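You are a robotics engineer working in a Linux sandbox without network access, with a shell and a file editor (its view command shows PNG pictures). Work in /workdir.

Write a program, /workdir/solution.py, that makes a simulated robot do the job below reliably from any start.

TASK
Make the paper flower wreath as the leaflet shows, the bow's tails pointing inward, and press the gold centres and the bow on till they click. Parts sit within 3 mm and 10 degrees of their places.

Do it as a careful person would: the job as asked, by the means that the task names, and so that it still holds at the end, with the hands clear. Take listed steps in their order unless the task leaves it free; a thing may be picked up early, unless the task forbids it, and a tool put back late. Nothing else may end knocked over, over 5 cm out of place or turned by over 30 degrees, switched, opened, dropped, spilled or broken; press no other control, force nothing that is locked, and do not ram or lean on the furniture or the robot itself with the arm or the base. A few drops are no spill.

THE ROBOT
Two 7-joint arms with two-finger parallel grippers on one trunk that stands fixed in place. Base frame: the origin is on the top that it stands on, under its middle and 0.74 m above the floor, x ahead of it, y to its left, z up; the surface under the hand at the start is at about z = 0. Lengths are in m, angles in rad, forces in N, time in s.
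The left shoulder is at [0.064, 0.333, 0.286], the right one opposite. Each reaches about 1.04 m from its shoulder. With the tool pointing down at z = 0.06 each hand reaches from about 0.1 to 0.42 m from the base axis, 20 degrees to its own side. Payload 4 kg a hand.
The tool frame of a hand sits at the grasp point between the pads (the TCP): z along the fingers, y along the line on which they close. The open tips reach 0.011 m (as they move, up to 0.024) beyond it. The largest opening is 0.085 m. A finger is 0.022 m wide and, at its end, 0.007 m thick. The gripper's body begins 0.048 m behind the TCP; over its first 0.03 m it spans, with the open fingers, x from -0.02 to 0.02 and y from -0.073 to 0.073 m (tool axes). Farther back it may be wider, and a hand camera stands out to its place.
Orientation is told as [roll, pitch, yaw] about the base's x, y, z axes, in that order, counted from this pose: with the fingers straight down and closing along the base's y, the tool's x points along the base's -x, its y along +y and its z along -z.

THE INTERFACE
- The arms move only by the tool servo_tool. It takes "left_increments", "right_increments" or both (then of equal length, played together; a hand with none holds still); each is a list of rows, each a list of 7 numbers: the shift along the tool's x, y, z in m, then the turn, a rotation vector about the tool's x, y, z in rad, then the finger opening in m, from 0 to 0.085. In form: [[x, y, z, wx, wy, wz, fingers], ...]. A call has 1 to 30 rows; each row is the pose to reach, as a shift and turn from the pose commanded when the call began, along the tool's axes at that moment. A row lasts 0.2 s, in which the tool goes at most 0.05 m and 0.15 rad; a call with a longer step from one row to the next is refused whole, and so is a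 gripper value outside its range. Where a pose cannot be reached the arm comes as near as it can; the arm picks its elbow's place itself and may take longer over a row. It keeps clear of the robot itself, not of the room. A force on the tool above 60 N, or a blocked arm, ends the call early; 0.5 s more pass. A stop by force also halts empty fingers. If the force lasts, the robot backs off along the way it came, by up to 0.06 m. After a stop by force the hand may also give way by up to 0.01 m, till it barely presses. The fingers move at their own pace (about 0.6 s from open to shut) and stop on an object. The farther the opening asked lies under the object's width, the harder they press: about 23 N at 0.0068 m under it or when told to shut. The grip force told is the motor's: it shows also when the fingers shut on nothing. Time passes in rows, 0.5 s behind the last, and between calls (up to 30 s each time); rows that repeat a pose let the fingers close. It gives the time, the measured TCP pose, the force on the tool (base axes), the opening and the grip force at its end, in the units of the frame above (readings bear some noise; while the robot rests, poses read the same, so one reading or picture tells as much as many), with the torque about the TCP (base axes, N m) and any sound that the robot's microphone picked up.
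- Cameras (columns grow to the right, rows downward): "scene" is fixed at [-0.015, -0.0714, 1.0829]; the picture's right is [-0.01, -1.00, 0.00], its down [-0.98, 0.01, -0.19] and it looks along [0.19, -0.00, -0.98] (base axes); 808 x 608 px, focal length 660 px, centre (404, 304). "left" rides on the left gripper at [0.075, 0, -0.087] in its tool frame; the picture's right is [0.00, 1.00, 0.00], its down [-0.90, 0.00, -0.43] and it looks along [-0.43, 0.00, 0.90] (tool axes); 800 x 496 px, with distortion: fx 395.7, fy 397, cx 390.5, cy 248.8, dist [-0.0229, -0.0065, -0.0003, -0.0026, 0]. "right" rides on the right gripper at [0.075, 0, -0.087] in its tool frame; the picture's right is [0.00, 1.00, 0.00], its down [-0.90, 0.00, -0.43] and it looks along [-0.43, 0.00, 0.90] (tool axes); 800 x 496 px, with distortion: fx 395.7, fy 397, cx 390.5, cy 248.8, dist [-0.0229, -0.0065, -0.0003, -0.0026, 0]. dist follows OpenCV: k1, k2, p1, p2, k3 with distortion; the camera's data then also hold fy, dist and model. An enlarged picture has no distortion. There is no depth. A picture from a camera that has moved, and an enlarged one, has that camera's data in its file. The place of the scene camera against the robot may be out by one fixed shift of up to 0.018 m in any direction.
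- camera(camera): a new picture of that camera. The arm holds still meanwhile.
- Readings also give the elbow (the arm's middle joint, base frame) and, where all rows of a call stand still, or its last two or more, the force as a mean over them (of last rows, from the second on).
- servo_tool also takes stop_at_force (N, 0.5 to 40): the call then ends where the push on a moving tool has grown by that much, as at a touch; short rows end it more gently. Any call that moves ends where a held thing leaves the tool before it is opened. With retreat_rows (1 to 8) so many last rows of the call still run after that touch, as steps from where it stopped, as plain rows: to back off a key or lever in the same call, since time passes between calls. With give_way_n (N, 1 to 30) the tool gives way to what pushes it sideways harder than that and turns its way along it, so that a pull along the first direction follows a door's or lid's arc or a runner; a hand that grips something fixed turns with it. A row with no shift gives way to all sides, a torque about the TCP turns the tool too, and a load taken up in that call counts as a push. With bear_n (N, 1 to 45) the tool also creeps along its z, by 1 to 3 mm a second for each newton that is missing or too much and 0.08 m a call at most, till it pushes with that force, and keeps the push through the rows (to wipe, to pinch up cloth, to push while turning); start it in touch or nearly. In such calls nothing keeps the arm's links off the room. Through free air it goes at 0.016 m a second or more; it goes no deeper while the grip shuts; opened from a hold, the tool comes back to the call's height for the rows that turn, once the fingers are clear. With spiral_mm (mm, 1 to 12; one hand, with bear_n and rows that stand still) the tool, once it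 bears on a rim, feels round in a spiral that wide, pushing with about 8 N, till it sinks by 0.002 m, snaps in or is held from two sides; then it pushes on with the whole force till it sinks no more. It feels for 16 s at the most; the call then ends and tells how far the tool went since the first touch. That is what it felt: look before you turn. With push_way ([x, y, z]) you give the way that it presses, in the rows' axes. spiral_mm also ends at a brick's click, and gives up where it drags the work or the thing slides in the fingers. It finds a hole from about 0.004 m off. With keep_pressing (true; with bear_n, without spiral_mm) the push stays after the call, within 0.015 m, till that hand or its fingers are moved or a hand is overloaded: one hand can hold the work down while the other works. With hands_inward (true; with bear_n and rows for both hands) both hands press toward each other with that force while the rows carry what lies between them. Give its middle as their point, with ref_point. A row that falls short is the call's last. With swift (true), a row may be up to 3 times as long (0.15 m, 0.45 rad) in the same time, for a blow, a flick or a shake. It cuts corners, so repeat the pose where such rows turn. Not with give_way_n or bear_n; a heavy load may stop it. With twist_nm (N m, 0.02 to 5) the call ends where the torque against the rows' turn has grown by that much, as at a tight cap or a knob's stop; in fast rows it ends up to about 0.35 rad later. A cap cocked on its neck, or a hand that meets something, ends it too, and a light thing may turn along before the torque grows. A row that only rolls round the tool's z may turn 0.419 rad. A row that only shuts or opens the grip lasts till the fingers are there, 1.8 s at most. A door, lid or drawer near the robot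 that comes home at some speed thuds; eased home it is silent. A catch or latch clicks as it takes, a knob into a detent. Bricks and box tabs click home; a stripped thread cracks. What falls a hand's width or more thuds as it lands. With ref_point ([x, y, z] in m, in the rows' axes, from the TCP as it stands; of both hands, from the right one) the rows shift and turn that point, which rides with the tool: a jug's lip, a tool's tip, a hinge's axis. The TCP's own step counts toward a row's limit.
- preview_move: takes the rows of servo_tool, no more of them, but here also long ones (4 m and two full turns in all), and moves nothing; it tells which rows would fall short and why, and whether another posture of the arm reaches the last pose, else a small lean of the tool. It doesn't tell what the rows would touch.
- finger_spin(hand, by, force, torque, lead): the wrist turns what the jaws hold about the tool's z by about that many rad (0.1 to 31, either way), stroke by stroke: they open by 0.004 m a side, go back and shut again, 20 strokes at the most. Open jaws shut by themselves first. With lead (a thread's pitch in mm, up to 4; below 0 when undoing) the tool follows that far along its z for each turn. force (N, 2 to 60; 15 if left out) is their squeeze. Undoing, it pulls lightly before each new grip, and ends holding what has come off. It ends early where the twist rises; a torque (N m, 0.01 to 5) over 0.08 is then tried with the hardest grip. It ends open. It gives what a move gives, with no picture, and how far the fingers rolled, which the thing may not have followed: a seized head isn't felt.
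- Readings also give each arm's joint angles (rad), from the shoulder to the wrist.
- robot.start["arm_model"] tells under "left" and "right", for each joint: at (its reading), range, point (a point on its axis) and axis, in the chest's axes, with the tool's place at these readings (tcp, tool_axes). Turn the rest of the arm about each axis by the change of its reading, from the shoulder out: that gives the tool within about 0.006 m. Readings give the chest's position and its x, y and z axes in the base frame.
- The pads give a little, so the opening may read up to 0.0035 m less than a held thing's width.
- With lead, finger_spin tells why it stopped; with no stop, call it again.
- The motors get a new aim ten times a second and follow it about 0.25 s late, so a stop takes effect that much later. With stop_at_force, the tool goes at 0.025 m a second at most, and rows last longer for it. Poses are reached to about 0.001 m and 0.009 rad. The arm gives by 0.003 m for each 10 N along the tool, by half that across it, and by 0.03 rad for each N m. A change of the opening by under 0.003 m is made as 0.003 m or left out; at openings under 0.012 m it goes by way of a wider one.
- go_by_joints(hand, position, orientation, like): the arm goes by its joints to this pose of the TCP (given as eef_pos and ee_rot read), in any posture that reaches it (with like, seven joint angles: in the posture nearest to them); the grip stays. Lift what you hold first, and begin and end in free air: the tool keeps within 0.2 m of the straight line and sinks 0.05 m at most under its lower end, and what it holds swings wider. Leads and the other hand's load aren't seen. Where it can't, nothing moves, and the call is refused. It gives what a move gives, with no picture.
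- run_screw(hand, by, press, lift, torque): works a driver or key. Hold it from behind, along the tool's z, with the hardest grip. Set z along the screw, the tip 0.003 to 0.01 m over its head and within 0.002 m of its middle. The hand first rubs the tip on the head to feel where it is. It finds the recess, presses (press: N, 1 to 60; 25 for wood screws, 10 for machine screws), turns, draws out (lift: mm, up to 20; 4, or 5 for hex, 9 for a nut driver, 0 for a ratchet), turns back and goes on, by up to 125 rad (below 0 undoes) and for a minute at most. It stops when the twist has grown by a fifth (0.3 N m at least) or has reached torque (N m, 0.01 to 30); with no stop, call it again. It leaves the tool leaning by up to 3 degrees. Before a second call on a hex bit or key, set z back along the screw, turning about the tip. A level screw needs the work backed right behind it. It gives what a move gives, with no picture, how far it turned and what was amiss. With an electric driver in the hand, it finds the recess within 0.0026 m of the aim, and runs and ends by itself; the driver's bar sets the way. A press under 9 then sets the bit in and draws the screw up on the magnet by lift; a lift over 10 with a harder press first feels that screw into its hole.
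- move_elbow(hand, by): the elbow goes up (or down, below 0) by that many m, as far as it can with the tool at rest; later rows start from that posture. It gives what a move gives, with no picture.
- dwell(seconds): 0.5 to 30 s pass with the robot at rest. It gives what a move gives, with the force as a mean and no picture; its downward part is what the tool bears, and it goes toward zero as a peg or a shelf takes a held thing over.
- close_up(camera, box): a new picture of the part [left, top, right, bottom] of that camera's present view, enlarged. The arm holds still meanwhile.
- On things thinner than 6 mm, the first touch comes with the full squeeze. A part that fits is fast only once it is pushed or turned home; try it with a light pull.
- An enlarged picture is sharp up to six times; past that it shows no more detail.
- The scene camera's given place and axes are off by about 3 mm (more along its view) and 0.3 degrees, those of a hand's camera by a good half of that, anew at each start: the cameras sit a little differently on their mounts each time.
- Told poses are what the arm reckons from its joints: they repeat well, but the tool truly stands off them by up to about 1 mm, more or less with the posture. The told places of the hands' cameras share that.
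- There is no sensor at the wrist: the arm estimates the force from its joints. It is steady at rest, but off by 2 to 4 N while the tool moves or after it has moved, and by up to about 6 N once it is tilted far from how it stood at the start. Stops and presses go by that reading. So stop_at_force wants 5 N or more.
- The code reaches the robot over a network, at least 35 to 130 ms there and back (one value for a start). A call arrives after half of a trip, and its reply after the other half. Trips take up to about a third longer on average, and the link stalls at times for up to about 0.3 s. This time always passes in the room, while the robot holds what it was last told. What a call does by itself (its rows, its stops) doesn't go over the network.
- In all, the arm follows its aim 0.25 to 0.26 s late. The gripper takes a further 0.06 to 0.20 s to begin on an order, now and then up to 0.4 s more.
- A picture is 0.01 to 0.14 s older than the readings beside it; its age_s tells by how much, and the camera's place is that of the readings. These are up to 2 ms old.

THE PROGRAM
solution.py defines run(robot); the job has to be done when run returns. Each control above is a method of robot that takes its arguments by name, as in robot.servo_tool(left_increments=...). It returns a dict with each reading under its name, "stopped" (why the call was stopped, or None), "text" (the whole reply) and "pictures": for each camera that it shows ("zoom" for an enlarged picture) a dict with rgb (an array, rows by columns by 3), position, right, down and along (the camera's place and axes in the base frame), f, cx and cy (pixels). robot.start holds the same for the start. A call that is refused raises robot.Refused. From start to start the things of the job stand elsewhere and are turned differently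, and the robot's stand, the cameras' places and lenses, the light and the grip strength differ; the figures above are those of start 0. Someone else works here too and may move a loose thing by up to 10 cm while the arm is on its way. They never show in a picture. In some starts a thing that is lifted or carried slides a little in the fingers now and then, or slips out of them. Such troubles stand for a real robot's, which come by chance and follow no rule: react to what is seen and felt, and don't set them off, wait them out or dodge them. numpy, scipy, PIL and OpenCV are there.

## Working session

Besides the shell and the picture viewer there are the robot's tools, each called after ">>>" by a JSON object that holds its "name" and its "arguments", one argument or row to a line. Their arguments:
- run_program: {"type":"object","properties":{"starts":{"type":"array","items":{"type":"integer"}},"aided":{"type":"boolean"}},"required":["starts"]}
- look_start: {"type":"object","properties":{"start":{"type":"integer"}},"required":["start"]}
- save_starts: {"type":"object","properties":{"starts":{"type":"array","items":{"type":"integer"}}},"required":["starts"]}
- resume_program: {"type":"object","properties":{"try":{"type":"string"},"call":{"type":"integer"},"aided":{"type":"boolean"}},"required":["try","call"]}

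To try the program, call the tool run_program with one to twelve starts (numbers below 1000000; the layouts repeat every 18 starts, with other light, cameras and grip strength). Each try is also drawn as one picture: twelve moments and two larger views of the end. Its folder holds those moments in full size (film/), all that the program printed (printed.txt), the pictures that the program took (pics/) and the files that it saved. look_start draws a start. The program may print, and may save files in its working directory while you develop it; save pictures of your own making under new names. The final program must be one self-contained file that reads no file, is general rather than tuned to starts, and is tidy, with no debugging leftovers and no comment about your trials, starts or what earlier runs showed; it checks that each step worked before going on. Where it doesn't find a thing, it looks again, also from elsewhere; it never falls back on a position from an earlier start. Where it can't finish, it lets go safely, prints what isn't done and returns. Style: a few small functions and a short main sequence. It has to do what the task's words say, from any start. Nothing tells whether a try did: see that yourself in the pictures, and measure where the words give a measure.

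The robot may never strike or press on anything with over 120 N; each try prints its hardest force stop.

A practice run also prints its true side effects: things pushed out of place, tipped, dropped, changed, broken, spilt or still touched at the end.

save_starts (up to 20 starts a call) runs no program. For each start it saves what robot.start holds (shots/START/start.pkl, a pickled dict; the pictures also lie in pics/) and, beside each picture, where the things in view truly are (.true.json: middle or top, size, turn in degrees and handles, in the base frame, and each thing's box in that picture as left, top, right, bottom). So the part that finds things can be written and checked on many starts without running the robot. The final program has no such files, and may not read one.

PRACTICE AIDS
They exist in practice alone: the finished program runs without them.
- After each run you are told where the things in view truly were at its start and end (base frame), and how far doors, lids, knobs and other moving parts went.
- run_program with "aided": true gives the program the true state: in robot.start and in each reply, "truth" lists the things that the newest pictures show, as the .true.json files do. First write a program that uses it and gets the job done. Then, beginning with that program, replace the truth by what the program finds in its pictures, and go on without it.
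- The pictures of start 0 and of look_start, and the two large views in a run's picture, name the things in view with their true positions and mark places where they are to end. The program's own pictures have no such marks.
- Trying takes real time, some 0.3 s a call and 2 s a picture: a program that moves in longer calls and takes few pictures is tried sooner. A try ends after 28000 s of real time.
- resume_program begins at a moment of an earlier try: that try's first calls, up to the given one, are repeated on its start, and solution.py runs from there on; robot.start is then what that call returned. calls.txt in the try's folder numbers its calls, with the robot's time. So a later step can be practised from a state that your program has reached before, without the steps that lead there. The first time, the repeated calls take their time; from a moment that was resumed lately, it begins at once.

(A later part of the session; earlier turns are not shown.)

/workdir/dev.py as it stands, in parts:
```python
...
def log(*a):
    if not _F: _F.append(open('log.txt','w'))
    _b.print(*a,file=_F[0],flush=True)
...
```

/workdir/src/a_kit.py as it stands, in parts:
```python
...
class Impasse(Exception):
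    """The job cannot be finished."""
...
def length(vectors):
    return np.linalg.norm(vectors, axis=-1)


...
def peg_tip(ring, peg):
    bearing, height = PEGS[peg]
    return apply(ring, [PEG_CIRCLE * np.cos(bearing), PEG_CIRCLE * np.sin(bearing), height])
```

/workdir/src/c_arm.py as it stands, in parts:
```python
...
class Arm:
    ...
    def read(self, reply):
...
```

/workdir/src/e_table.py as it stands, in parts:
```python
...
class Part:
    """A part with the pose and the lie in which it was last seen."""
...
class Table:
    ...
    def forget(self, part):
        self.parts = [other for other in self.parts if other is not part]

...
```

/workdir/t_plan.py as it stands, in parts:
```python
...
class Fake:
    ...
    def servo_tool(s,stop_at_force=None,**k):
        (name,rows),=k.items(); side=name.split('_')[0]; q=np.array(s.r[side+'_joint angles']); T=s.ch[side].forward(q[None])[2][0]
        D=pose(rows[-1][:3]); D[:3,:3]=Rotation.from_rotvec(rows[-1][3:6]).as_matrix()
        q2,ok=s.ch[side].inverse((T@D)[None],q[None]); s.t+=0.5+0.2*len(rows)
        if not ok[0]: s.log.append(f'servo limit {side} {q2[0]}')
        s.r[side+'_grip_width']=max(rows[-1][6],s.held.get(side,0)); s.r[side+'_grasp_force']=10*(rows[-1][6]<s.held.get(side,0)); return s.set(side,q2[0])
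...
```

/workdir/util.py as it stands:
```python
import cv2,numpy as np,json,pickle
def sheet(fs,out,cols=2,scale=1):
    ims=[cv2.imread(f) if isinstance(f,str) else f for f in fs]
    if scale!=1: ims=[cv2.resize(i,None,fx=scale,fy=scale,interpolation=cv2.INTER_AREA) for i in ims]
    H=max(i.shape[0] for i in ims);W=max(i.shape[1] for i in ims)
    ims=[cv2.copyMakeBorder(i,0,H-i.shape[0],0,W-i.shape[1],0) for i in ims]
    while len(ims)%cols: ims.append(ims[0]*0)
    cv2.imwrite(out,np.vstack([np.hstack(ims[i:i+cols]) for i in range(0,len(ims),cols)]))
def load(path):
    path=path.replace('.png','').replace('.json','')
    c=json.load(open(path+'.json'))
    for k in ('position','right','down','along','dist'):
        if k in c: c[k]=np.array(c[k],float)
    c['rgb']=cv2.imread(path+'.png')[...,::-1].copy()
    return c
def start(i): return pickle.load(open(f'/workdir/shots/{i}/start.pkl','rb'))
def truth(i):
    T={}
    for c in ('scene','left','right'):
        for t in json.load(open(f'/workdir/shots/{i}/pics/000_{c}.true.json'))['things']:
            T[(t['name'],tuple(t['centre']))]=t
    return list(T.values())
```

```bash
cd /workdir && cat src/e_table.py
```

```text
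# ---------------------------------------------------------------- what lies on the table

WINDOWS = (-0.023, 0, 0.023)        # round the place where a part was lost
SLANTS = [(0, 0), *circle(20 * DEG, 0, 6)[:-1, :2]]


class Part:
    """A part with the pose and the lie in which it was last seen."""

    def __init__(self, kind, colour, frame):
        self.kind, self.colour, self.frame = kind, colour, frame
        self.shape, self.lie = SHAPES[kind], SHAPES[kind].upright

    @property
    def place(self):
        return self.frame[:3, 3]

    @property
    def fallen(self):
        return self.lie is not self.shape.upright

    def gauge(self, arm, reach=0.006, turn=15 * DEG, others=()):
        """Measures it in an enlarged picture, upright or in one of the other lies; tells if it shows."""
        picture = arm.look(self.place + (0, 0, 0.005), self.shape.radius + reach + 0.002)
        lies = (self.shape.upright, *others)
        frames, scores = zip(*(close_pose(picture, lie, self.frame, reach, turn) for lie in lies))
        best = np.argmax([scores[0] + 0.04, *scores[1:]])
        if scores[best] > 0.55:
            self.lie, self.frame = lies[best], frames[best]
        return scores[best] > 0.55


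@dataclass(eq=False)
class Load:
    part: Part
    grip: Grip
    hold: np.ndarray        # the part's pose in the tool frame


class Table:
    """Where the ring and the loose parts were last seen, and how to look for them."""

    def __init__(self, robot, room):
        self.robot, self.room = robot, room
        self.parts, self.mounted, self.ring = [], [], pose((0.3, 0, 0))
        self.seen = np.zeros(TABLE.shape[:2], bool)
        self.scene_shift = np.zeros(3)

    def survey(self, picture):
        spheres = np.concatenate([MAST, *(arm.spheres() for arm in self.room.arms)])
        return top_view(picture, self.room.leaflet, spheres)

    def scene(self):
        return Picture.of(self.robot.camera(camera="scene")["pictures"]["scene"], self.scene_shift)

    def note(self, picture):
        """Enters the loose parts that a picture shows."""
        masks, shown = self.survey(picture)
        self.seen |= shown
        masks["green"] &= np.abs(length(TABLE[..., :2] - self.ring[:2, 3]) - PEG_CIRCLE) > 0.029
        for kind, colour, place in find_blobs(masks, shown):
            known = any((part.kind, part.colour) == (kind, colour) and length((part.place - place)[:2]) < 0.012
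                        for part in self.parts)
            mounted = min(length((place - peg_tip(self.ring, peg))[:2]) for peg in FLOWERS) < 0.02
            if known or mounted or length(place - self.ring[:3, 3]) > REGION:
                continue
            frame, score = rough_pose(picture, SHAPES[kind].upright, pose(place), 0.01)
            if score > 0.27:
                self.enter(Part(kind, colour, frame))

    def enter(self, part):
        self.parts = [other for other in self.parts if length((other.place - part.place)[:2]) > 0.018] + [part]

    def forget(self, part):
        self.parts = [other for other in self.parts if other is not part]

    def view(self, point, arms):
        """Takes one of the arms to where its camera overlooks a point, and gives that arm."""
        options = [(2 * abs(lean) + 10 * abs(back - 0.235),
                    [pose(point, yaw) @ pose(tilt=(0, lean)) @ FINGERS_DOWN @ pose((0, 0, -back))], None)
                   for yaw, lean, back in product(np.arange(0, 360, 30) * DEG, (0, -0.35, 0.35), (0.235, 0.17))]
        return self.room.go([way for arm in arms for way in self.room.ways(arm, arm.opening, options)]).arm

    def explore(self, near, arms):
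        """Yields pictures of the table piece by piece: round near first, then where none has looked."""
        weight = (np.exp(-(length(TABLE - near) / 0.12) ** 2)
                  + np.exp(-(length(TABLE - self.ring[:3, 3]) / 0.35) ** 2) * np.where(self.seen, 0.1, 0.4))
        weight *= self.room.free(TABLE).min(0) > 0
        for _ in range(24):
            gain = cv2.blur(weight, (75, 75)) * (weight > 0)
            point = TABLE[np.unravel_index(gain.argmax(), gain.shape)]
            try:
                picture = self.view(point, arms).look()
            except Setback:
                weight *= length(TABLE - point) > 0.12
                continue
            shown = cv2.erode(self.survey(picture)[1].astype(np.uint8), np.ones((25, 25))) > 0
            weight *= ~shown & (length(TABLE - point) > 0.05)
            yield picture

    def locate_ring(self, arms):
        """Measures the ring from above; that also tells how the scene camera is shifted."""
        spotted, share = find_ring(self.survey(self.scene())[0])
        for picture in self.explore(spotted if share > 0.3 else self.ring[:3, 3], arms):
            middle, seen = find_ring(self.survey(picture)[0])
            if seen < 0.3:
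                continue
            arm = self.view(middle, arms)
            middle, _ = find_ring(self.survey(arm.look())[0])
            ring, score = ring_pose(arm.look(middle, 0.11), middle)
            if score > 0.5:
                self.ring = ring
                if share > 0.55 and length(ring[:3, 3] - spotted) < 0.04:
                    self.scene_shift += ring[:3, 3] - spotted
                return
        raise Setback("the ring is not to be seen")

    def look_round(self, part):
        """Looks closely round a part's last place, where it may lie aslant or on top of something."""
        middle = np.array([*part.place[:2], 0.008])
        arm = self.view(middle, self.room.arms)
        self.note(arm.look())
        picture = arm.look(middle, part.shape.radius + 0.04)
        taken = [other.place for other in self.mounted if other.kind == part.kind]
        taken += [other.place for other in self.parts if other.colour != part.colour]
        finds = [(*rough_pose(picture, lie, pose(middle + (x, y, 0), 0, slant), 0.012), lie)
                 for lie, x, y, slant in product((part.shape.upright, *part.shape.fallen), WINDOWS, WINDOWS, SLANTS)]
        finds = [find for find in finds if all(length((find[0][:3, 3] - place)[:2]) > 0.005 for place in taken)]
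        for frame, _, _ in sorted(finds, key=lambda find: -find[1])[:4]:
            found = Part(part.kind, part.colour, frame)
            if found.gauge(arm, 0.004, 30 * DEG, part.shape.fallen):
                self.enter(found)
                return

    def find(self, kind, colour, near, lost):
        """The loose part of this kind closest to near, or to where one was lost; searches for it."""
        def known():
            parts = [part for part in self.parts if (part.kind, part.colour) == (kind, colour)]
            return min(parts, key=lambda part: length(part.place - near), default=None)

        if lost:
            near = lost.place
            if lost.shape.upright.marks is not None and length(near - self.ring[:3, 3]) < RING_OUTER + 0.05:
                self.look_round(lost)
        if not known():
            self.note(self.scene())
        search = self.explore(near, self.room.arms)
        while not known():
            picture = next(search, None)
            if picture is None:
                raise Impasse(f"the {colour} {kind} is nowhere to be seen")
            self.note(picture)
        return known()

    def measure(self, arm, part):
        """Looks at a part from just above; forgets it if it isn't there."""
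        picture = arm.look()
        self.note(picture)
        part.frame, _ = rough_pose(picture, part.lie, part.frame, 0.012)
        if part not in self.parts or not part.gauge(arm, 0.004, np.pi, part.shape.fallen):
            self.forget(part)
            raise Setback("it is not where it was seen")
        if tilt_of(part.frame) < 4 * DEG:
            part.frame = pose(part.place, yaw_of(part.frame))
        part.frame[2, 3] = max(part.frame[2, 3], -0.6 * MM)

    def space(self, points, apart_from=None):
        """The level distance of points from the ring and the loose parts."""
        distance = np.abs(length(points[..., :2] - self.ring[:2, 3]) - PEG_CIRCLE) - (RING_OUTER - PEG_CIRCLE)
        for part in self.parts:
            if part is not apart_from:
                distance = np.minimum(distance, length((points - part.place)[..., :2]) - part.shape.radius)
        return distance

    def off_the_ring(self, part):
        """For a part that lies on the ring or too near it to be taken, a spot nearby; else None."""
        middle, outward = self.ring[:3, 3] * (1, 1, 0), (part.place - self.ring[:3, 3]) * (1, 1, 0)
        if length(outward) < PEG_CIRCLE:
            return middle if length(outward) > RING_INNER - part.shape.radius - 0.012 else None
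        if length(outward) < RING_OUTER + part.shape.radius + 0.003:
            return middle + outward / length(outward) * (RING_OUTER + part.shape.radius + 0.02)
        return None
```

```bash
cd /workdir && cat src/f_job.py
```

```text
# ---------------------------------------------------------------- handling a part

PLAY = 0.010        # by which the fingers stand wider than a part that they are about to take


def grasp_pose(grip, yaw, lean=0.0):
    """The tool's pose in the part's frame; a leaning hand takes it near the pads' lower corners."""
    edge = np.clip(grip.edge + 0.02 * lean, -0.006, 0.006)
    height = max(grip.height, 0.0012 + (PAD_HALF - abs(edge)) * abs(np.sin(lean)))
    return (pose((0, 0, height), yaw) @ pose(tilt=(0, lean)) @ FINGERS_DOWN
            @ pose((edge, 0, -tip_reach(grip.width))))


def tipping_pose(load):
    """The tool's pose, against the spot where a fallen part is to land, that stands it on edge."""
    radius, middle = load.part.shape.radius, apply(load.hold, (0, 0, 0.005))
    tool = pose((-radius, 0, radius + 0.003), tilt=(0, load.grip.tipped)) @ FINGERS_DOWN @ pose(-middle)
    hand = hand_spheres(load.grip.width)
    return shifted(tool, z=max(0, (hand[:, 3] + 0.001 - apply(tool, hand[:, :3])[:, 2]).max()))


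def mounting_ways(table, arm, shape, grip, hold, peg):
    """Ways to the peg for a part so held: beside it, where the camera sees it; over it; down."""
    options = []
    for yaw in yaw_of(table.ring) + shape.yaw + np.arange(0, 2 * np.pi - 0.01, shape.upright.period or 20 * DEG):
        seated = pose((*peg_tip(table.ring, peg)[:2], shape.seat), yaw) @ np.linalg.inv(hold)
        options.append((0, [at_hover(seated @ pose((-0.045, 0, 0))), at_hover(seated), seated], yaw))
    return table.room.ways(arm, grip.width + PLAY, options)


def grasping_ways(table, arm, part, peg):
    """Ways to take a part; those that can go on to its peg are much preferred."""
    ways = []
    for rank, grip in enumerate(part.lie.grips):
        options, onward = [], {}
        for yaw in grip.yaws:
            key = yaw % round(part.lie.period / DEG or 1)
            if grip.mounts and key not in onward:
                hold = np.linalg.inv(grasp_pose(grip, yaw * DEG))
                onward[key] = [way.cost for way in mounting_ways(table, arm, part.shape, grip, hold, peg)]
            for lean in grip.leans:
                grasp = grasp_pose(grip, yaw * DEG, lean * DEG)
                tool = part.frame @ grasp
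                direct = bool(lean == 0 and onward.get(key))
                space = table.space(apply(tool, fingertips(grip.width + PLAY)), part).min()
                crowding = np.clip(0.01 - space, 0, 0.014)
                cost = rank + 300 * crowding + 4 * abs(lean - grip.leans[0]) * DEG
                cost += min(*onward[key], 3) / 2 if direct else 4
                options.append((cost, [at_hover(tool), tool], (grip, grasp, direct)))
        ways += table.room.ways(arm, grip.width + PLAY, options)
    return ways


def approach(table, part, peg):
    """Takes a hand over a part, again and again till the part lies as it was planned for."""
    table.room.widen(part.place, 0.1)
    for _ in range(4):
        ways = [way for arm in table.room.arms for way in grasping_ways(table, arm, part, peg)]
        if not ways:
            table.forget(part)
        way = table.room.go(ways)
        lie, planned = part.lie, part.frame
        table.measure(way.arm, part)
        if part.lie is lie and agree(planned, part.frame, 0.005, 6 * DEG):
            return way.arm, *way.choice
    raise Setback("it does not stay in its place")


def pick_up(table, arm, part, grip, grasp):
    tool = part.frame @ grasp
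    arm.move(shifted(tool, z=0.02))
    if not arm.move(tool, 0.003, stop_at_force=8):
        raise Setback("the fingers met something")
    if grip.sink:
        arm.move(shifted(tool, z=-grip.sink))
    arm.set_fingers(grip.width - grip.squeeze)
    if not arm.gripping or arm.width > grip.width + 0.0025:
        arm.set_fingers(grip.width + PLAY)
        raise Setback("the fingers did not close on it")
    table.parts.remove(part)
    arm.load = Load(part, grip, np.linalg.inv(arm.tool) @ part.frame)
    arm.rise()


def regauge(arm):
    """Measures how the part sits in the fingers now."""
    part = arm.load.part
    part.frame = arm.tool @ arm.load.hold
    if not part.gauge(arm):
        raise Setback("it sits askew in the fingers")
    arm.load.hold = np.linalg.inv(arm.tool) @ part.frame


def let_go(arm, opening):
    arm.load = None
    arm.set_fingers(opening)
    arm.rise()


def free_spots(table, arm, peg):
    """The best spots (cost, place) for the held part: clear ones from which it can go to its peg."""
    shape = arm.load.part.shape
    spots = TABLE[::15, ::15][table.seen[::15, ::15]] * (1, 1, 0)
    space = np.minimum(table.space(spots), table.room.free(spots).min(0) - 0.03) - shape.radius
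    costs = 40 * np.maximum(0.05 - space, 0) + 3 * length(spots - arm.tool[:3, 3])
    usable = (space > 0.015) & (spots[:, 0] > 0.06) & (length(spots - table.ring[:3, 3]) < 0.45)
    grip = shape.upright.grips[0]
    grasp = grasp_pose(grip, 0)
    options = [(0, [pose(spots[k], yaw * DEG) @ grasp], k) for k in np.flatnonzero(usable) for yaw in (0, 180)]
    takers = [taker for taker in table.room.arms
              if mounting_ways(table, taker, shape, grip, np.linalg.inv(grasp), peg)]
    onward = np.full(len(spots), 10.0)
    for taker in takers:
        for way in table.room.ways(taker, grip.width + PLAY, options):
            onward[way.choice] = min(onward[way.choice], way.cost)
    costs += 2 * onward + 1000 * ~usable
    return [(costs[k], spots[k]) for k in np.argsort(costs)[:80]]


def set_down(table, arm, peg, tipping=False):
    """Lays the held part on a free spot, or stands it on edge there, so that it tips over."""
    part = arm.load.part
    if tipping:
        release, opening = tipping_pose(arm.load), 2 * part.shape.radius + 0.015
    else:
        release, opening = np.linalg.inv(arm.load.hold), arm.load.grip.width + 0.008
    hand = hand_spheres(opening)
    low = hand[apply(release, hand[:, :3])[:, 2] - hand[:, 3] < 0.033]
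    options = []
    for (cost, spot), yaw in product(free_spots(table, arm, peg), np.arange(0, 360, 30) * DEG):
        tool = pose(spot, yaw) @ release
        crowding = max(0, (low[:, 3] - table.space(apply(tool, low[:, :3]))).max())
        options.append((cost + 500 * crowding, [at_hover(tool), tool], pose(spot, yaw)))
    part.frame = table.room.go(table.room.ways(arm, opening, options)).choice
    arm.move(shifted(part.frame @ release, z=0.015))
    arm.move(part.frame @ release, 0.002, stop_at_force=8)
    if tipping:
        part.lie = part.shape.upright
    table.parts.append(part)
    let_go(arm, opening)


def sight_peg(table, arm, peg):
    """Carries the part beside its peg and measures that; gives its tip and the part's yaw on it."""
    load = arm.load
    for _ in range(3):
        yaw = table.room.go(mounting_ways(table, arm, load.part.shape, load.grip, load.hold, peg)).choice
        expected = peg_tip(table.ring, peg)
        tip = find_peg(arm.look(expected, 0.012), expected, 0.006)
        if tip is not None:
            table.ring = shifted(table.ring, *(tip - expected))
            return tip, yaw
        table.locate_ring([arm])
    raise Setback("its peg is not to be seen")


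def thread(arm, tip, yaw):
    """Lowers the held part over the peg; tells whether the peg went into its hole."""
    shape = arm.load.part.shape

    def tool_at(height):
        return pose((*tip[:2], height), yaw) @ np.linalg.inv(arm.load.hold)

    regauge(arm)
    arm.move(at_hover(tool_at(0)))
    arm.move(tool_at(tip[2] + 0.005), 0.008)
    regauge(arm)
    arm.move(tool_at(tip[2] + 0.0015), 0.002)
    tips = apply(tool_at(0), fingertips(arm.width))[:, 2].min()
    lowest = min(max(shape.seat + (0.002 if shape.clicks else 0.001), shape.floor - tips), tip[2] - 0.004)
    arm.move(tool_at(lowest), 0.001, stop_at_force=8)
    regauge(arm)
    miss = (arm.tool @ arm.load.hold)[:3, 3] - (*tip[:2], lowest)
    return arm.clicked or (miss[2] < 0.0018 and length(miss[:2]) < 0.0025)


def press(arm):
    """Pushes straight down, harder step by step, till it clicks; then eases off."""
    start = arm.aim
    for depth in np.arange(0.002, 0.03, 0.002):
        if arm.clicked or arm.force[2] > 30:
            break
        arm.move(shifted(start, z=-depth), 0.001)
    arm.move(shifted(arm.aim, z=arm.tool[2, 3] - arm.aim[2, 3]), 0.004)


def press_from_above(arm, frame):
    """Presses a part that stands on its peg with the tips of the shut fingers."""
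    arm.set_fingers(0.0)
    over = pose((*frame[:2, 3], frame[2, 3] + 0.018 + tip_reach(0)), yaw_of(arm.aim @ FINGERS_DOWN))
    arm.move(at_hover(over) @ FINGERS_DOWN)
    arm.move(over @ FINGERS_DOWN, 0.004, stop_at_force=8)
    press(arm)
    arm.rise()


def put_on(table, arm, peg):
    """Puts the held part on its peg and measures how it sits there; tells whether it clicked."""
    part, arm.clicked = arm.load.part, False
    for aside in (0, 0.8 * MM, -0.8 * MM):
        tip, yaw = sight_peg(table, arm, peg)
        if thread(arm, tip + aside * arm.tool[:3, 0], yaw):
            break
        arm.rise()
    else:
        raise Setback("it does not go on its peg")
    if part.shape.clicks:
        press(arm)
    let_go(arm, arm.load.grip.width + 0.008)
    part.frame = pose((*tip[:2], part.shape.seat), yaw)
    if part.shape.clicks and not arm.clicked:
        press_from_above(arm, part.frame)
    if not arm.clicked and not part.gauge(arm):
        raise Setback("it is not on its peg")
    table.parts.append(part)
    return arm.clicked


def slide(table, part, goal, opening):
    """Bears on a part with the fingertips and takes it along to a pose on the same level."""
    start = pose(part.place * (1, 1, 0), yaw_of(part.frame))
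    radial = np.arctan2(*(part.place - table.ring[:3, 3])[1::-1])
    options = []
    for yaw in np.arange(0, 360, 30) * DEG:
        tool = pose(start[:3, 3] + (0, 0, 0.002 + tip_reach(opening)), radial + yaw) @ FINGERS_DOWN
        options.append((2 * abs(np.cos(yaw)), [at_hover(tool), tool, goal @ np.linalg.inv(start) @ tool], tool))
    way = table.room.go([way for arm in table.room.arms for way in table.room.ways(arm, opening, options)])
    arm = way.arm
    table.forget(part)
    arm.move(shifted(way.choice, z=part.place[2] + 0.015))
    arm.move(way.choice, 0.002, stop_at_force=5)
    arm.move(goal @ np.linalg.inv(start) @ arm.aim, 0.0025, bear_n=4)
    arm.aim, part.frame = arm.tool, goal
    arm.rise()


def free_hands(table, peg):
    """Lifts the hands off the work and lays down what they hold."""
    for arm in table.room.arms:
        arm.rise()
        if arm.load:
            set_down(table, arm, peg)


def advance(table, part, peg):
    """Does what a loose part needs next; tells whether it is now as the leaflet shows it."""
    shape, off_peg = part.shape, part.place - peg_tip(table.ring, peg)
    threaded = length(off_peg[:2]) < 0.004 and not part.fallen
    if threaded and not shape.clicks:
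        turn = wrap(yaw_of(table.ring) + shape.yaw - yaw_of(part.frame), shape.upright.period)
        if abs(turn) < 8 * DEG and part.place[2] < shape.seat + 0.003:
            return True
        slide(table, part, pose(part.place * (1, 1, 0), yaw_of(part.frame) + turn), 0.01)
    elif not threaded and (spot := table.off_the_ring(part)) is not None:
        slide(table, part, pose(spot, yaw_of(part.frame)), 0.0)
    else:
        arm, grip, grasp, direct = approach(table, part, peg)
        pick_up(table, arm, part, grip, grasp)
        if direct:
            return put_on(table, arm, peg)
        set_down(table, arm, peg, tipping=part.fallen)
    return False


def mount(table, kind, colour, peg):
    """Gets one part onto its peg, whatever it takes: clearing, righting or moving it first."""
    part = None
    for _ in range(20):
        try:
            free_hands(table, peg)
            if part not in table.parts:
                part = table.find(kind, colour, peg_tip(table.ring, peg), part)
            if advance(table, part, peg):
                table.forget(part)
                table.mounted.append(part)
                return
        except Setback as reason:
            print(f"Trouble with the {colour} {kind}: {reason}.")
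    raise Impasse(f"the {colour} {kind} could not be put on")


def get_bearings(robot, arms):
    """Finds the leaflet, takes the arms out of the scene camera's view and finds ring and parts."""
    pictures = [Picture.of(robot.start["pictures"]["scene"]), *(arm.first_picture for arm in arms)]
    for _ in range(4):
        leaflet, score = find_leaflet(pictures)
        if score > 0.4:
            break
        for arm in arms:
            arm.move(shifted(arm.aim, z=0.04) @ pose(yaw=0.6))
        pictures[1:] = [arm.look() for arm in arms]
    else:
        raise Impasse("the leaflet is not to be seen")
    table = Table(robot, Room(arms, leaflet))
    table.room.withdraw()
    table.locate_ring(arms)
    table.room.withdraw()
    scene = table.scene()
    table.room.leaflet, _ = find_leaflet([scene, *pictures[1:]])
    table.note(scene)
    return table


def abandon(arm):
    """Lowers what the hand holds till it touches, lets go and lifts the hand clear."""
    load, arm.load = arm.load, None
    if load:
        arm.move(shifted(arm.aim, z=-(arm.tool @ load.hold)[2, 3]), 0.004, stop_at_force=6)
        arm.set_fingers(load.grip.width + PLAY)
    arm.rise()


def run(robot):
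    arms, steps = [Arm(robot, "left"), Arm(robot, "right")], list(STEPS)
    try:
        table = get_bearings(robot, arms)
        while steps:
            mount(table, *steps[0])
            del steps[0]
        table.room.withdraw()
        print("The wreath is done.")
    except (Impasse, Setback, robot.Refused) as reason:
        for arm in arms:
            abandon(arm)
        print(f"Stopped: {reason}.")
        for kind, colour, peg in steps:
            print(f"Not done: the {colour} {kind} on the {peg} peg.")
```

```bash
cd /workdir && cat t_plan.py; echo ------; cat x6.py; echo ------; cat dev.py; echo -----; cat build.sh; echo ----; cat lg.sh; cat pv.py; cat sub.py; ls runs | tail -5; nproc
```

```text
import sys,time,io,contextlib
from util import *
exec(open('core.py').read())
np.set_printoptions(precision=3,suppress=True,linewidth=200)
NM={'leaf rosette':('leaf','green'),'gold flower centre':('centre','gold'),'purple paper bow':('bow','purple')}
for a in ('large','small'):
    for c in FLOWERS: NM[f'{a} {c} flower']=(a,c)
class Fake:
    class Refused(Exception): pass
    def __init__(s,i):
        s.start=start(i); s.r={k:v for k,v in s.start.items() if k not in('pictures',)}; s.ch={k:Chain(s.start,k) for k in('left','right')}; s.n=0; s.t=0; s.log=[]
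    def set(s,side,q):
        T=s.ch[side].forward(q[None])[2][0]; s.r[side+'_joint angles']=q; s.r[side+'_eef_pos']=T[:3,3]; s.r[side+'_ee_rot']=Rotation.from_matrix((T@FINGERS_DOWN)[:3,:3]).as_euler('xyz'); return dict(s.r,heard='snap')
    def go_by_joints(s,hand,position,orientation,like):
        s.n+=1; s.t+=0.7+np.abs(np.array(like)-s.r[hand+'_joint angles']).max()/0.3; return s.set(hand,np.array(like))
    def servo_tool(s,stop_at_force=None,**k):
        (name,rows),=k.items(); side=name.split('_')[0]; q=np.array(s.r[side+'_joint angles']); T=s.ch[side].forward(q[None])[2][0]
        D=pose(rows[-1][:3]); D[:3,:3]=Rotation.from_rotvec(rows[-1][3:6]).as_matrix()
        q2,ok=s.ch[side].inverse((T@D)[None],q[None]); s.t+=0.5+0.2*len(rows)
        if not ok[0]: s.log.append(f'servo limit {side} {q2[0]}')
        s.r[side+'_grip_width']=max(rows[-1][6],s.held.get(side,0)); s.r[side+'_grasp_force']=10*(rows[-1][6]<s.held.get(side,0)); return s.set(side,q2[0])
    held={}
def sim(i,seed=None,verbose=False):
    global find_peg
    rb=Fake(i); T=truth(i); arms=[Arm(rb,'left'),Arm(rb,'right')]
    t=[t for t in T if 'leaflet' in t['name']][0];y=np.radians(t['yaw']+90);foot=np.array(t['centre'][:2])-0.0965*np.array([np.cos(y),np.sin(y)])
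    tb=Table(rb,Room(arms,pose((*foot,0),y))); r=[t for t in T if 'ring' in t['name']][0]
    tb.ring=pose((*r['centre'][:2],0),r['yaw']*DEG); tb.seen[:]=length(TABLE-tb.ring[:3,3])<0.45
    for t in T:
        if t['name'] in NM:
            F=pose((*t['centre'][:2],0),t['yaw']*DEG)
            if 'bow' in t['name']: F=F@pose((0,0.008,0))
            tb.parts.append(Part(*NM[t['name']],F))
    if seed is not None:
        g=np.random.default_rng(seed)
        for p in tb.parts:
            for _ in range(20):
                q=p.place+[*g.uniform(-.07,.07,2),0]
                if tb.space(q,p)>p.shape.radius+0.01 and length(q-tb.ring[:3,3])>0.1 and tb.room.free(q).min()>0.03 and min(length((q-a.chain.shoulder)[:2]) for a in arms)>0.09 and length(q)>0.1: p.frame=pose(q,g.uniform(0,7)); break
    tb.measure=lambda a,p:None; tb.forget=lambda p:None; tb.room.withdraw(); Arm.look=lambda *a:None
    Part.gauge=lambda *a,**k:True
    find_peg=lambda p,g,r:g
    out=[]
    _go=tb.room.go
    def go(ways):
        w=_go(ways); cc=tb.room.clearance(w.arm,w.joints,w.opening,tb.room.other(w.arm).spheres())[:,:3].min(0); c=cc.min(); cn='LWR'[cc.argmin()]
        if isinstance(w.choice,tuple):
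            rb.held[w.arm.side]=w.choice[0].width; tl=tilt_of(w.arm.tool)/DEG
            out.append(f'{w.arm.side[0]}{"" if w.choice[2] else "*"}'+(f' t{tl:.0f}' if tl>1 else '')+(f' j{w.joints[0,2]:.1f}' if abs(w.joints[0,2])>.1 else '')+(f' {cn}{c*1e3:.0f}' if c<0.015 else '')+(f' ${w.cost:.0f}' if w.cost>7 else ''))
        elif c<0.015: out.append(f'({cn}{c*1e3:.0f})')
        return w
    tb.room.go=go
    out.append(str([tb.room.rests[a][[0,6]].round(1).tolist() for a in arms]));t0=time.time(); tb.view(tb.ring[:3,3],arms); res=[]
    for st in STEPS:
        if not any((p.kind,p.colour)==st[:2] for p in tb.parts): continue
        out.append('|')
        f=io.StringIO()
        with contextlib.redirect_stdout(f):
            try: mount(tb,*st); ok=True
            except (Setback,Impasse): ok=False
        if f.getvalue(): out.append(f'!{set(f.getvalue().splitlines())}'+('' if ok else f' FAILED {[p.place for p in tb.parts if (p.kind,p.colour)==st[:2]]}'))
        if not ok:
            if any(a.load for a in arms):
                out.append('HELD')
                for a in arms: a.load=None
            else: tb.parts.remove(min([p for p in tb.parts if (p.kind,p.colour)==st[:2]],key=lambda p:length(p.place-peg_tip(tb.ring,st[2]))))
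    print(i,f'cpu {time.time()-t0:.0f} swings {rb.n} t {rb.t:.0f}',' '.join(out),rb.log[:2] or '',flush=True)
if __name__=='__main__':
    for a in sys.argv[1:]:
        sim(*map(int,a.split(':')))
------

# experiment: drop flowers over the ring
_sp=sight_peg; _dropped=set(); _rng=[]
def sight_peg(table,arm,peg):
    r=_sp(table,arm,peg); p=arm.load.part; key=(p.kind,peg)
    if not _rng: _rng.append(np.random.default_rng(int(abs(table.ring[0,3])*1e7)))
    g=_rng[0]
    if key not in _dropped and p.kind in DROP:
        _dropped.add(key); u=g.choice([0,0.3,0.5,0.7,1,1.3]); tip=r[0]
        here=(arm.tool@arm.load.hold)[:3,3]; off=(tip-here)*(1-u)*(1,1,0)
        T=shifted(arm.aim,*off); tilt=g.normal(0,12*DEG,2)*(u>0); T[:3,:3]=pose(tilt=tilt)[:3,:3]@T[:3,:3]; 
        if u==0: T=shifted(T@pose(yaw=g.choice([-1,1])*g.uniform(12,28)*DEG),z=-0.02)
        arm.move(T); print('drop',key,u,(tilt/DEG).round()); arm.set_fingers(arm.load.grip.width+0.006)
    return r
DROP=('leaf','large','small')
_sl=slide
def slide(table,part,goal,opening):
    print('slide',part.kind,'fallen' if part.fallen else '',f'r {length((part.place-table.ring[:3,3])[:2])*1e3:.0f}',fmt(part.frame),'twist' if opening else ''); _sl(table,part,goal,opening)
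_ro2=rough_pose
def rough_pose(p,s,g,*a): return (_ro if a==(0.012,) and abs(g[2,3]-0.008)<1e-9 else _ro2)(p,s,g,*a)
------


# ---- development overlay
np.set_printoptions(precision=3,suppress=True,linewidth=220)
import time as _time, builtins as _b
_N=[0];_C=[0];_T=[0.0];_F=[]
def log(*a):
    if not _F: _F.append(open('log.txt','w'))
    _b.print(*a,file=_F[0],flush=True)
def print(*a):
    log('!!',*a); _b.print(f'[{_C[0]}]',*[str(x)[:200] for x in a])
def fmt(T): return None if T is None else f"({T[0,3]*1e3:.1f},{T[1,3]*1e3:.1f},{T[2,3]*1e3:.1f}) yaw {yaw_of(T)/DEG:.1f} tilt {tilt_of(T)/DEG:.1f}"
def draw(name,picture,lines,point,half,step):
    v=picture.around(point,half,step); im=np.clip(np.exp(v.log)-8,0,255).astype(np.uint8)[...,::-1].copy()
    for a in v.project(lines[:,0]): cv2.circle(im,tuple(np.round(a*16).astype(int).tolist()),14,(0,255,255),-1,cv2.LINE_AA,4)
    cv2.putText(im,f'{_C[0]} {name}',(3,14),0,0.5,(255,255,0)); cv2.imwrite(f'd{_C[0]:04d}_{name}.jpg',im)
class _Spy:
    def __init__(s,r): s.r=r; s.start=r.start; s.Refused=r.Refused
    def __getattr__(s,name):
        def f(**k):
            _C[0]+=1
            try: r=getattr(s.r,name)(**k)
            except s.r.Refused as e: log(_C[0],name,'REFUSED',e,k); raise
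            side=k.get('hand') or ('left' if 'left_increments' in k else 'right' if 'right_increments' in k else None)
            if side:
                p=np.array(r[side+'_eef_pos'])*1e3; a=np.array(r[side+'_ee_rot'])/DEG
                extra={k:v for k,v in r.items() if not k.startswith(('left','right','chest')) and k not in ('text','pictures','time_s','arm_model','truth','head pan, tilt') and v is not None}
                log(f"  {_C[0]} t{r['time_s']:.0f} {name[:2]} {side[0]} {p.round(1)} {a.round(1)} w {r[side+'_grip_width']*1e3:.1f} g {r[side+'_grasp_force']} F {r[side+'_contact_force']} q {np.array(r[side+'_joint angles']).round(2)} {extra or ''}")
            else: log(f"  {_C[0]} {name} {k}")
            return r
        return f
_run=run
def run(robot): _run(_Spy(robot))
_cp,_ro,_pg,_rp,_fl=close_pose,rough_pose,find_peg,ring_pose,find_leaflet
def close_pose(p,s,g,*a):
    f,sh=_cp(p,s,g,*a)
    if s.marks is not None: log('    exact',fmt(f),round(sh,2))
    if sh>0.55 or s.marks is not None:
        r=0.016 if s.body is not None else length(s.outline).max()+0.008
        draw('close%d'%(sh*100),p,outline(p,s,f) if s.marks is None else apply(f,s.marks),g[:3,3]+(0,0,0.005),r,r/160)
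    return f,sh
def rough_pose(p,s,g,*a):
    f,sc=_ro(p,s,g,*a); log('    rough',fmt(g),'->',fmt(f),round(float(sc),2))
    return f,sc
def find_peg(p,g,r):
    t=_pg(p,g,r); log('    peg',g*1e3,None if t is None else t*1e3); draw('peg',p,edges(circle(1*MM,0,10))+(g if t is None else t),g,0.012,0.075*MM); return t
def ring_pose(p,m):
    f,sc=_rp(p,m); log('    ring',fmt(f),sc); draw('ring',p,np.concatenate([edges(circle(4*MM,0,8))+peg_tip(f,k) for k in PEGS]),m,0.11,0.4*MM); return f,sc
def find_leaflet(p):
    f,sc=_fl(p); log('leaflet',fmt(f),sc); return f,sc
_mount=mount
def mount(table,*a):
    log('=== STEP',a,[f'{p.colour[:2]}{p.kind[:2]}{p.place[0]*1e3:.0f},{p.place[1]*1e3:.0f}' for p in table.parts]); return _mount(table,*a)
_go=Room.go
def _go2(s,ways):
    w=_go(s,ways); c=s.clearance(w.arm,w.joints,w.opening,s.other(w.arm).spheres())[:,:3].min(0)
    log(f'    way {w.arm.side} cost {w.cost:.1f} clear {c*1e3}',(f'width {w.choice[0].width} direct {w.choice[2]}' if isinstance(w.choice,tuple) else '')); return w
Room.go=_go2
_rg=regauge
def regauge(arm):
    h=arm.load.hold; _rg(arm); log(f'    slid {length(h[:3,3]-arm.load.hold[:3,3])*1e3:.1f} hold',fmt(FINGERS_DOWN@arm.load.hold))
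_tv=top_view
def top_view(picture,leaflet,spheres):
    import pickle
    m,shown=_tv(picture,leaflet,spheres)
    with open(f'tv{_C[0]:04d}.pkl','wb') as f: pickle.dump((picture.position,leaflet,spheres),f)
    return m,shown
-----
#!/bin/bash
# build.sh [dev]
cd /workdir
cat src/a_kit.py src/b_vision.py src/c_arm.py src/d_room.py src/e_table.py src/f_job.py > core.py
if [ "$1" = dev ]; then cat core.py dev.py $2 > solution.py; else cp core.py solution.py; fi
python -c "import solution"
----
#!/bin/bash
# lg.sh run from to
awk -v a=$2 -v b=$3 '/^  [0-9]+ /{c=$1} c>=a&&c<=b' runs/$1/log.txt | sed -E 's/ q \[[^]]*\]//; s/\[ +/[/g; s/ +/ /g; s/\{.camera.: .(left|right).(, .box.*)?\}//' | cut -c1-${4:-170}
from t_top import *
ims=[]
for a in sys.argv[1:]:
    run,cs=a.split(':'); pc=piccalls(run)
    for c in cs.split(','):
        im=cv2.resize(cv2.imread(pc[int(c)]),(533,330),interpolation=cv2.INTER_AREA); cv2.putText(im,f'{run[-7:]} {c}',(3,14),0,0.5,(255,255,0)); ims.append(im)
sheet(ims,'/workdir/v/a.png',min(3,len(ims)))
def sub(f,a,b,n=1):
    f='/workdir/src/'+f if '/' not in f else f
    s=open(f).read(); assert s.count(a)==n,(f,a,s.count(a)); open(f,'w').write(s.replace(a,b))
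022_start26
022_start27
022_start28
022_start29
022_start7
2
```

```bash
cd /workdir && python - <<'E'
s=open('t_plan.py').read()
s=s.replace("tb.forget=lambda p:None; ","")
s=s.replace("def servo_tool(s,stop_at_force=None,**k):","def servo_tool(s,stop_at_force=None,bear_n=None,**k):\n        if bear_n: s.log.append('SLIDE')")
s=s.replace("    Part.gauge=lambda *a,**k:True\n","    Part.gauge=lambda *a,**k:True\n    def _no(*a): raise Impasse('lost')\n    tb.scene=_no; tb.look_round=_no\n")
s=s.replace("else: tb.parts.remove(min([p for p in tb.parts if (p.kind,p.colour)==st[:2]],key=lambda p:length(p.place-peg_tip(tb.ring,st[2]))))","else: tb.forget(min([p for p in tb.parts if (p.kind,p.colour)==st[:2]],key=lambda p:length(p.place-peg_tip(tb.ring,st[2])),default=None))")
open('t_plan.py','w').write(s)
E
./build.sh dev x6.py; (timeout 550 python t_plan.py 10 28 6 > /tmp/a.txt 2>&1 & timeout 550 python t_plan.py 1 3 8 > /tmp/b.txt 2>&1; wait); cat /tmp/a.txt /tmp/b.txt
```

```text
10 cpu 9 swings 65 t 506 [[-0.0, 0.0], [0.6, 0.0]] | l | r* R0 l | l | l | r L15 | l | r* l | l | r* l | r* t12 R3 l | l | r 
28 cpu 9 swings 65 t 508 [[-0.0, 0.0], [0.6, 0.0]] | l | r* R0 l | l | l | l | r L15 | l | r* l | l | r* l | r* t12 R3 l | l | l 
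6 cpu 7 swings 51 t 454 [[-0.0, 0.0], [0.4, 0.0]] | l | l R8 | l* L5 r | r | l | r | l | l | r | r | l | l* r | r 
1 cpu 8 swings 49 t 427 [[0.1, 0.0], [-0.5, 0.0]] | l | r | r | l* t12 l | r | r* t6 r | l | l | l | l | l R11 | l L4 | r 
3 cpu 5 swings 59 t 425 [[-0.0, 0.0], [0.0, 0.0]] | r | l | r | l R3 | r R14 | l R9 | l | l | l | l | r | l | r R3 
8 cpu 6 swings 50 t 401 [[-0.0, 0.0], [-0.3, 0.0]] | r | l R9 | l | l | l | r | l | l j-0.6 R4 | l | l | l | r* t18 r | l 
```

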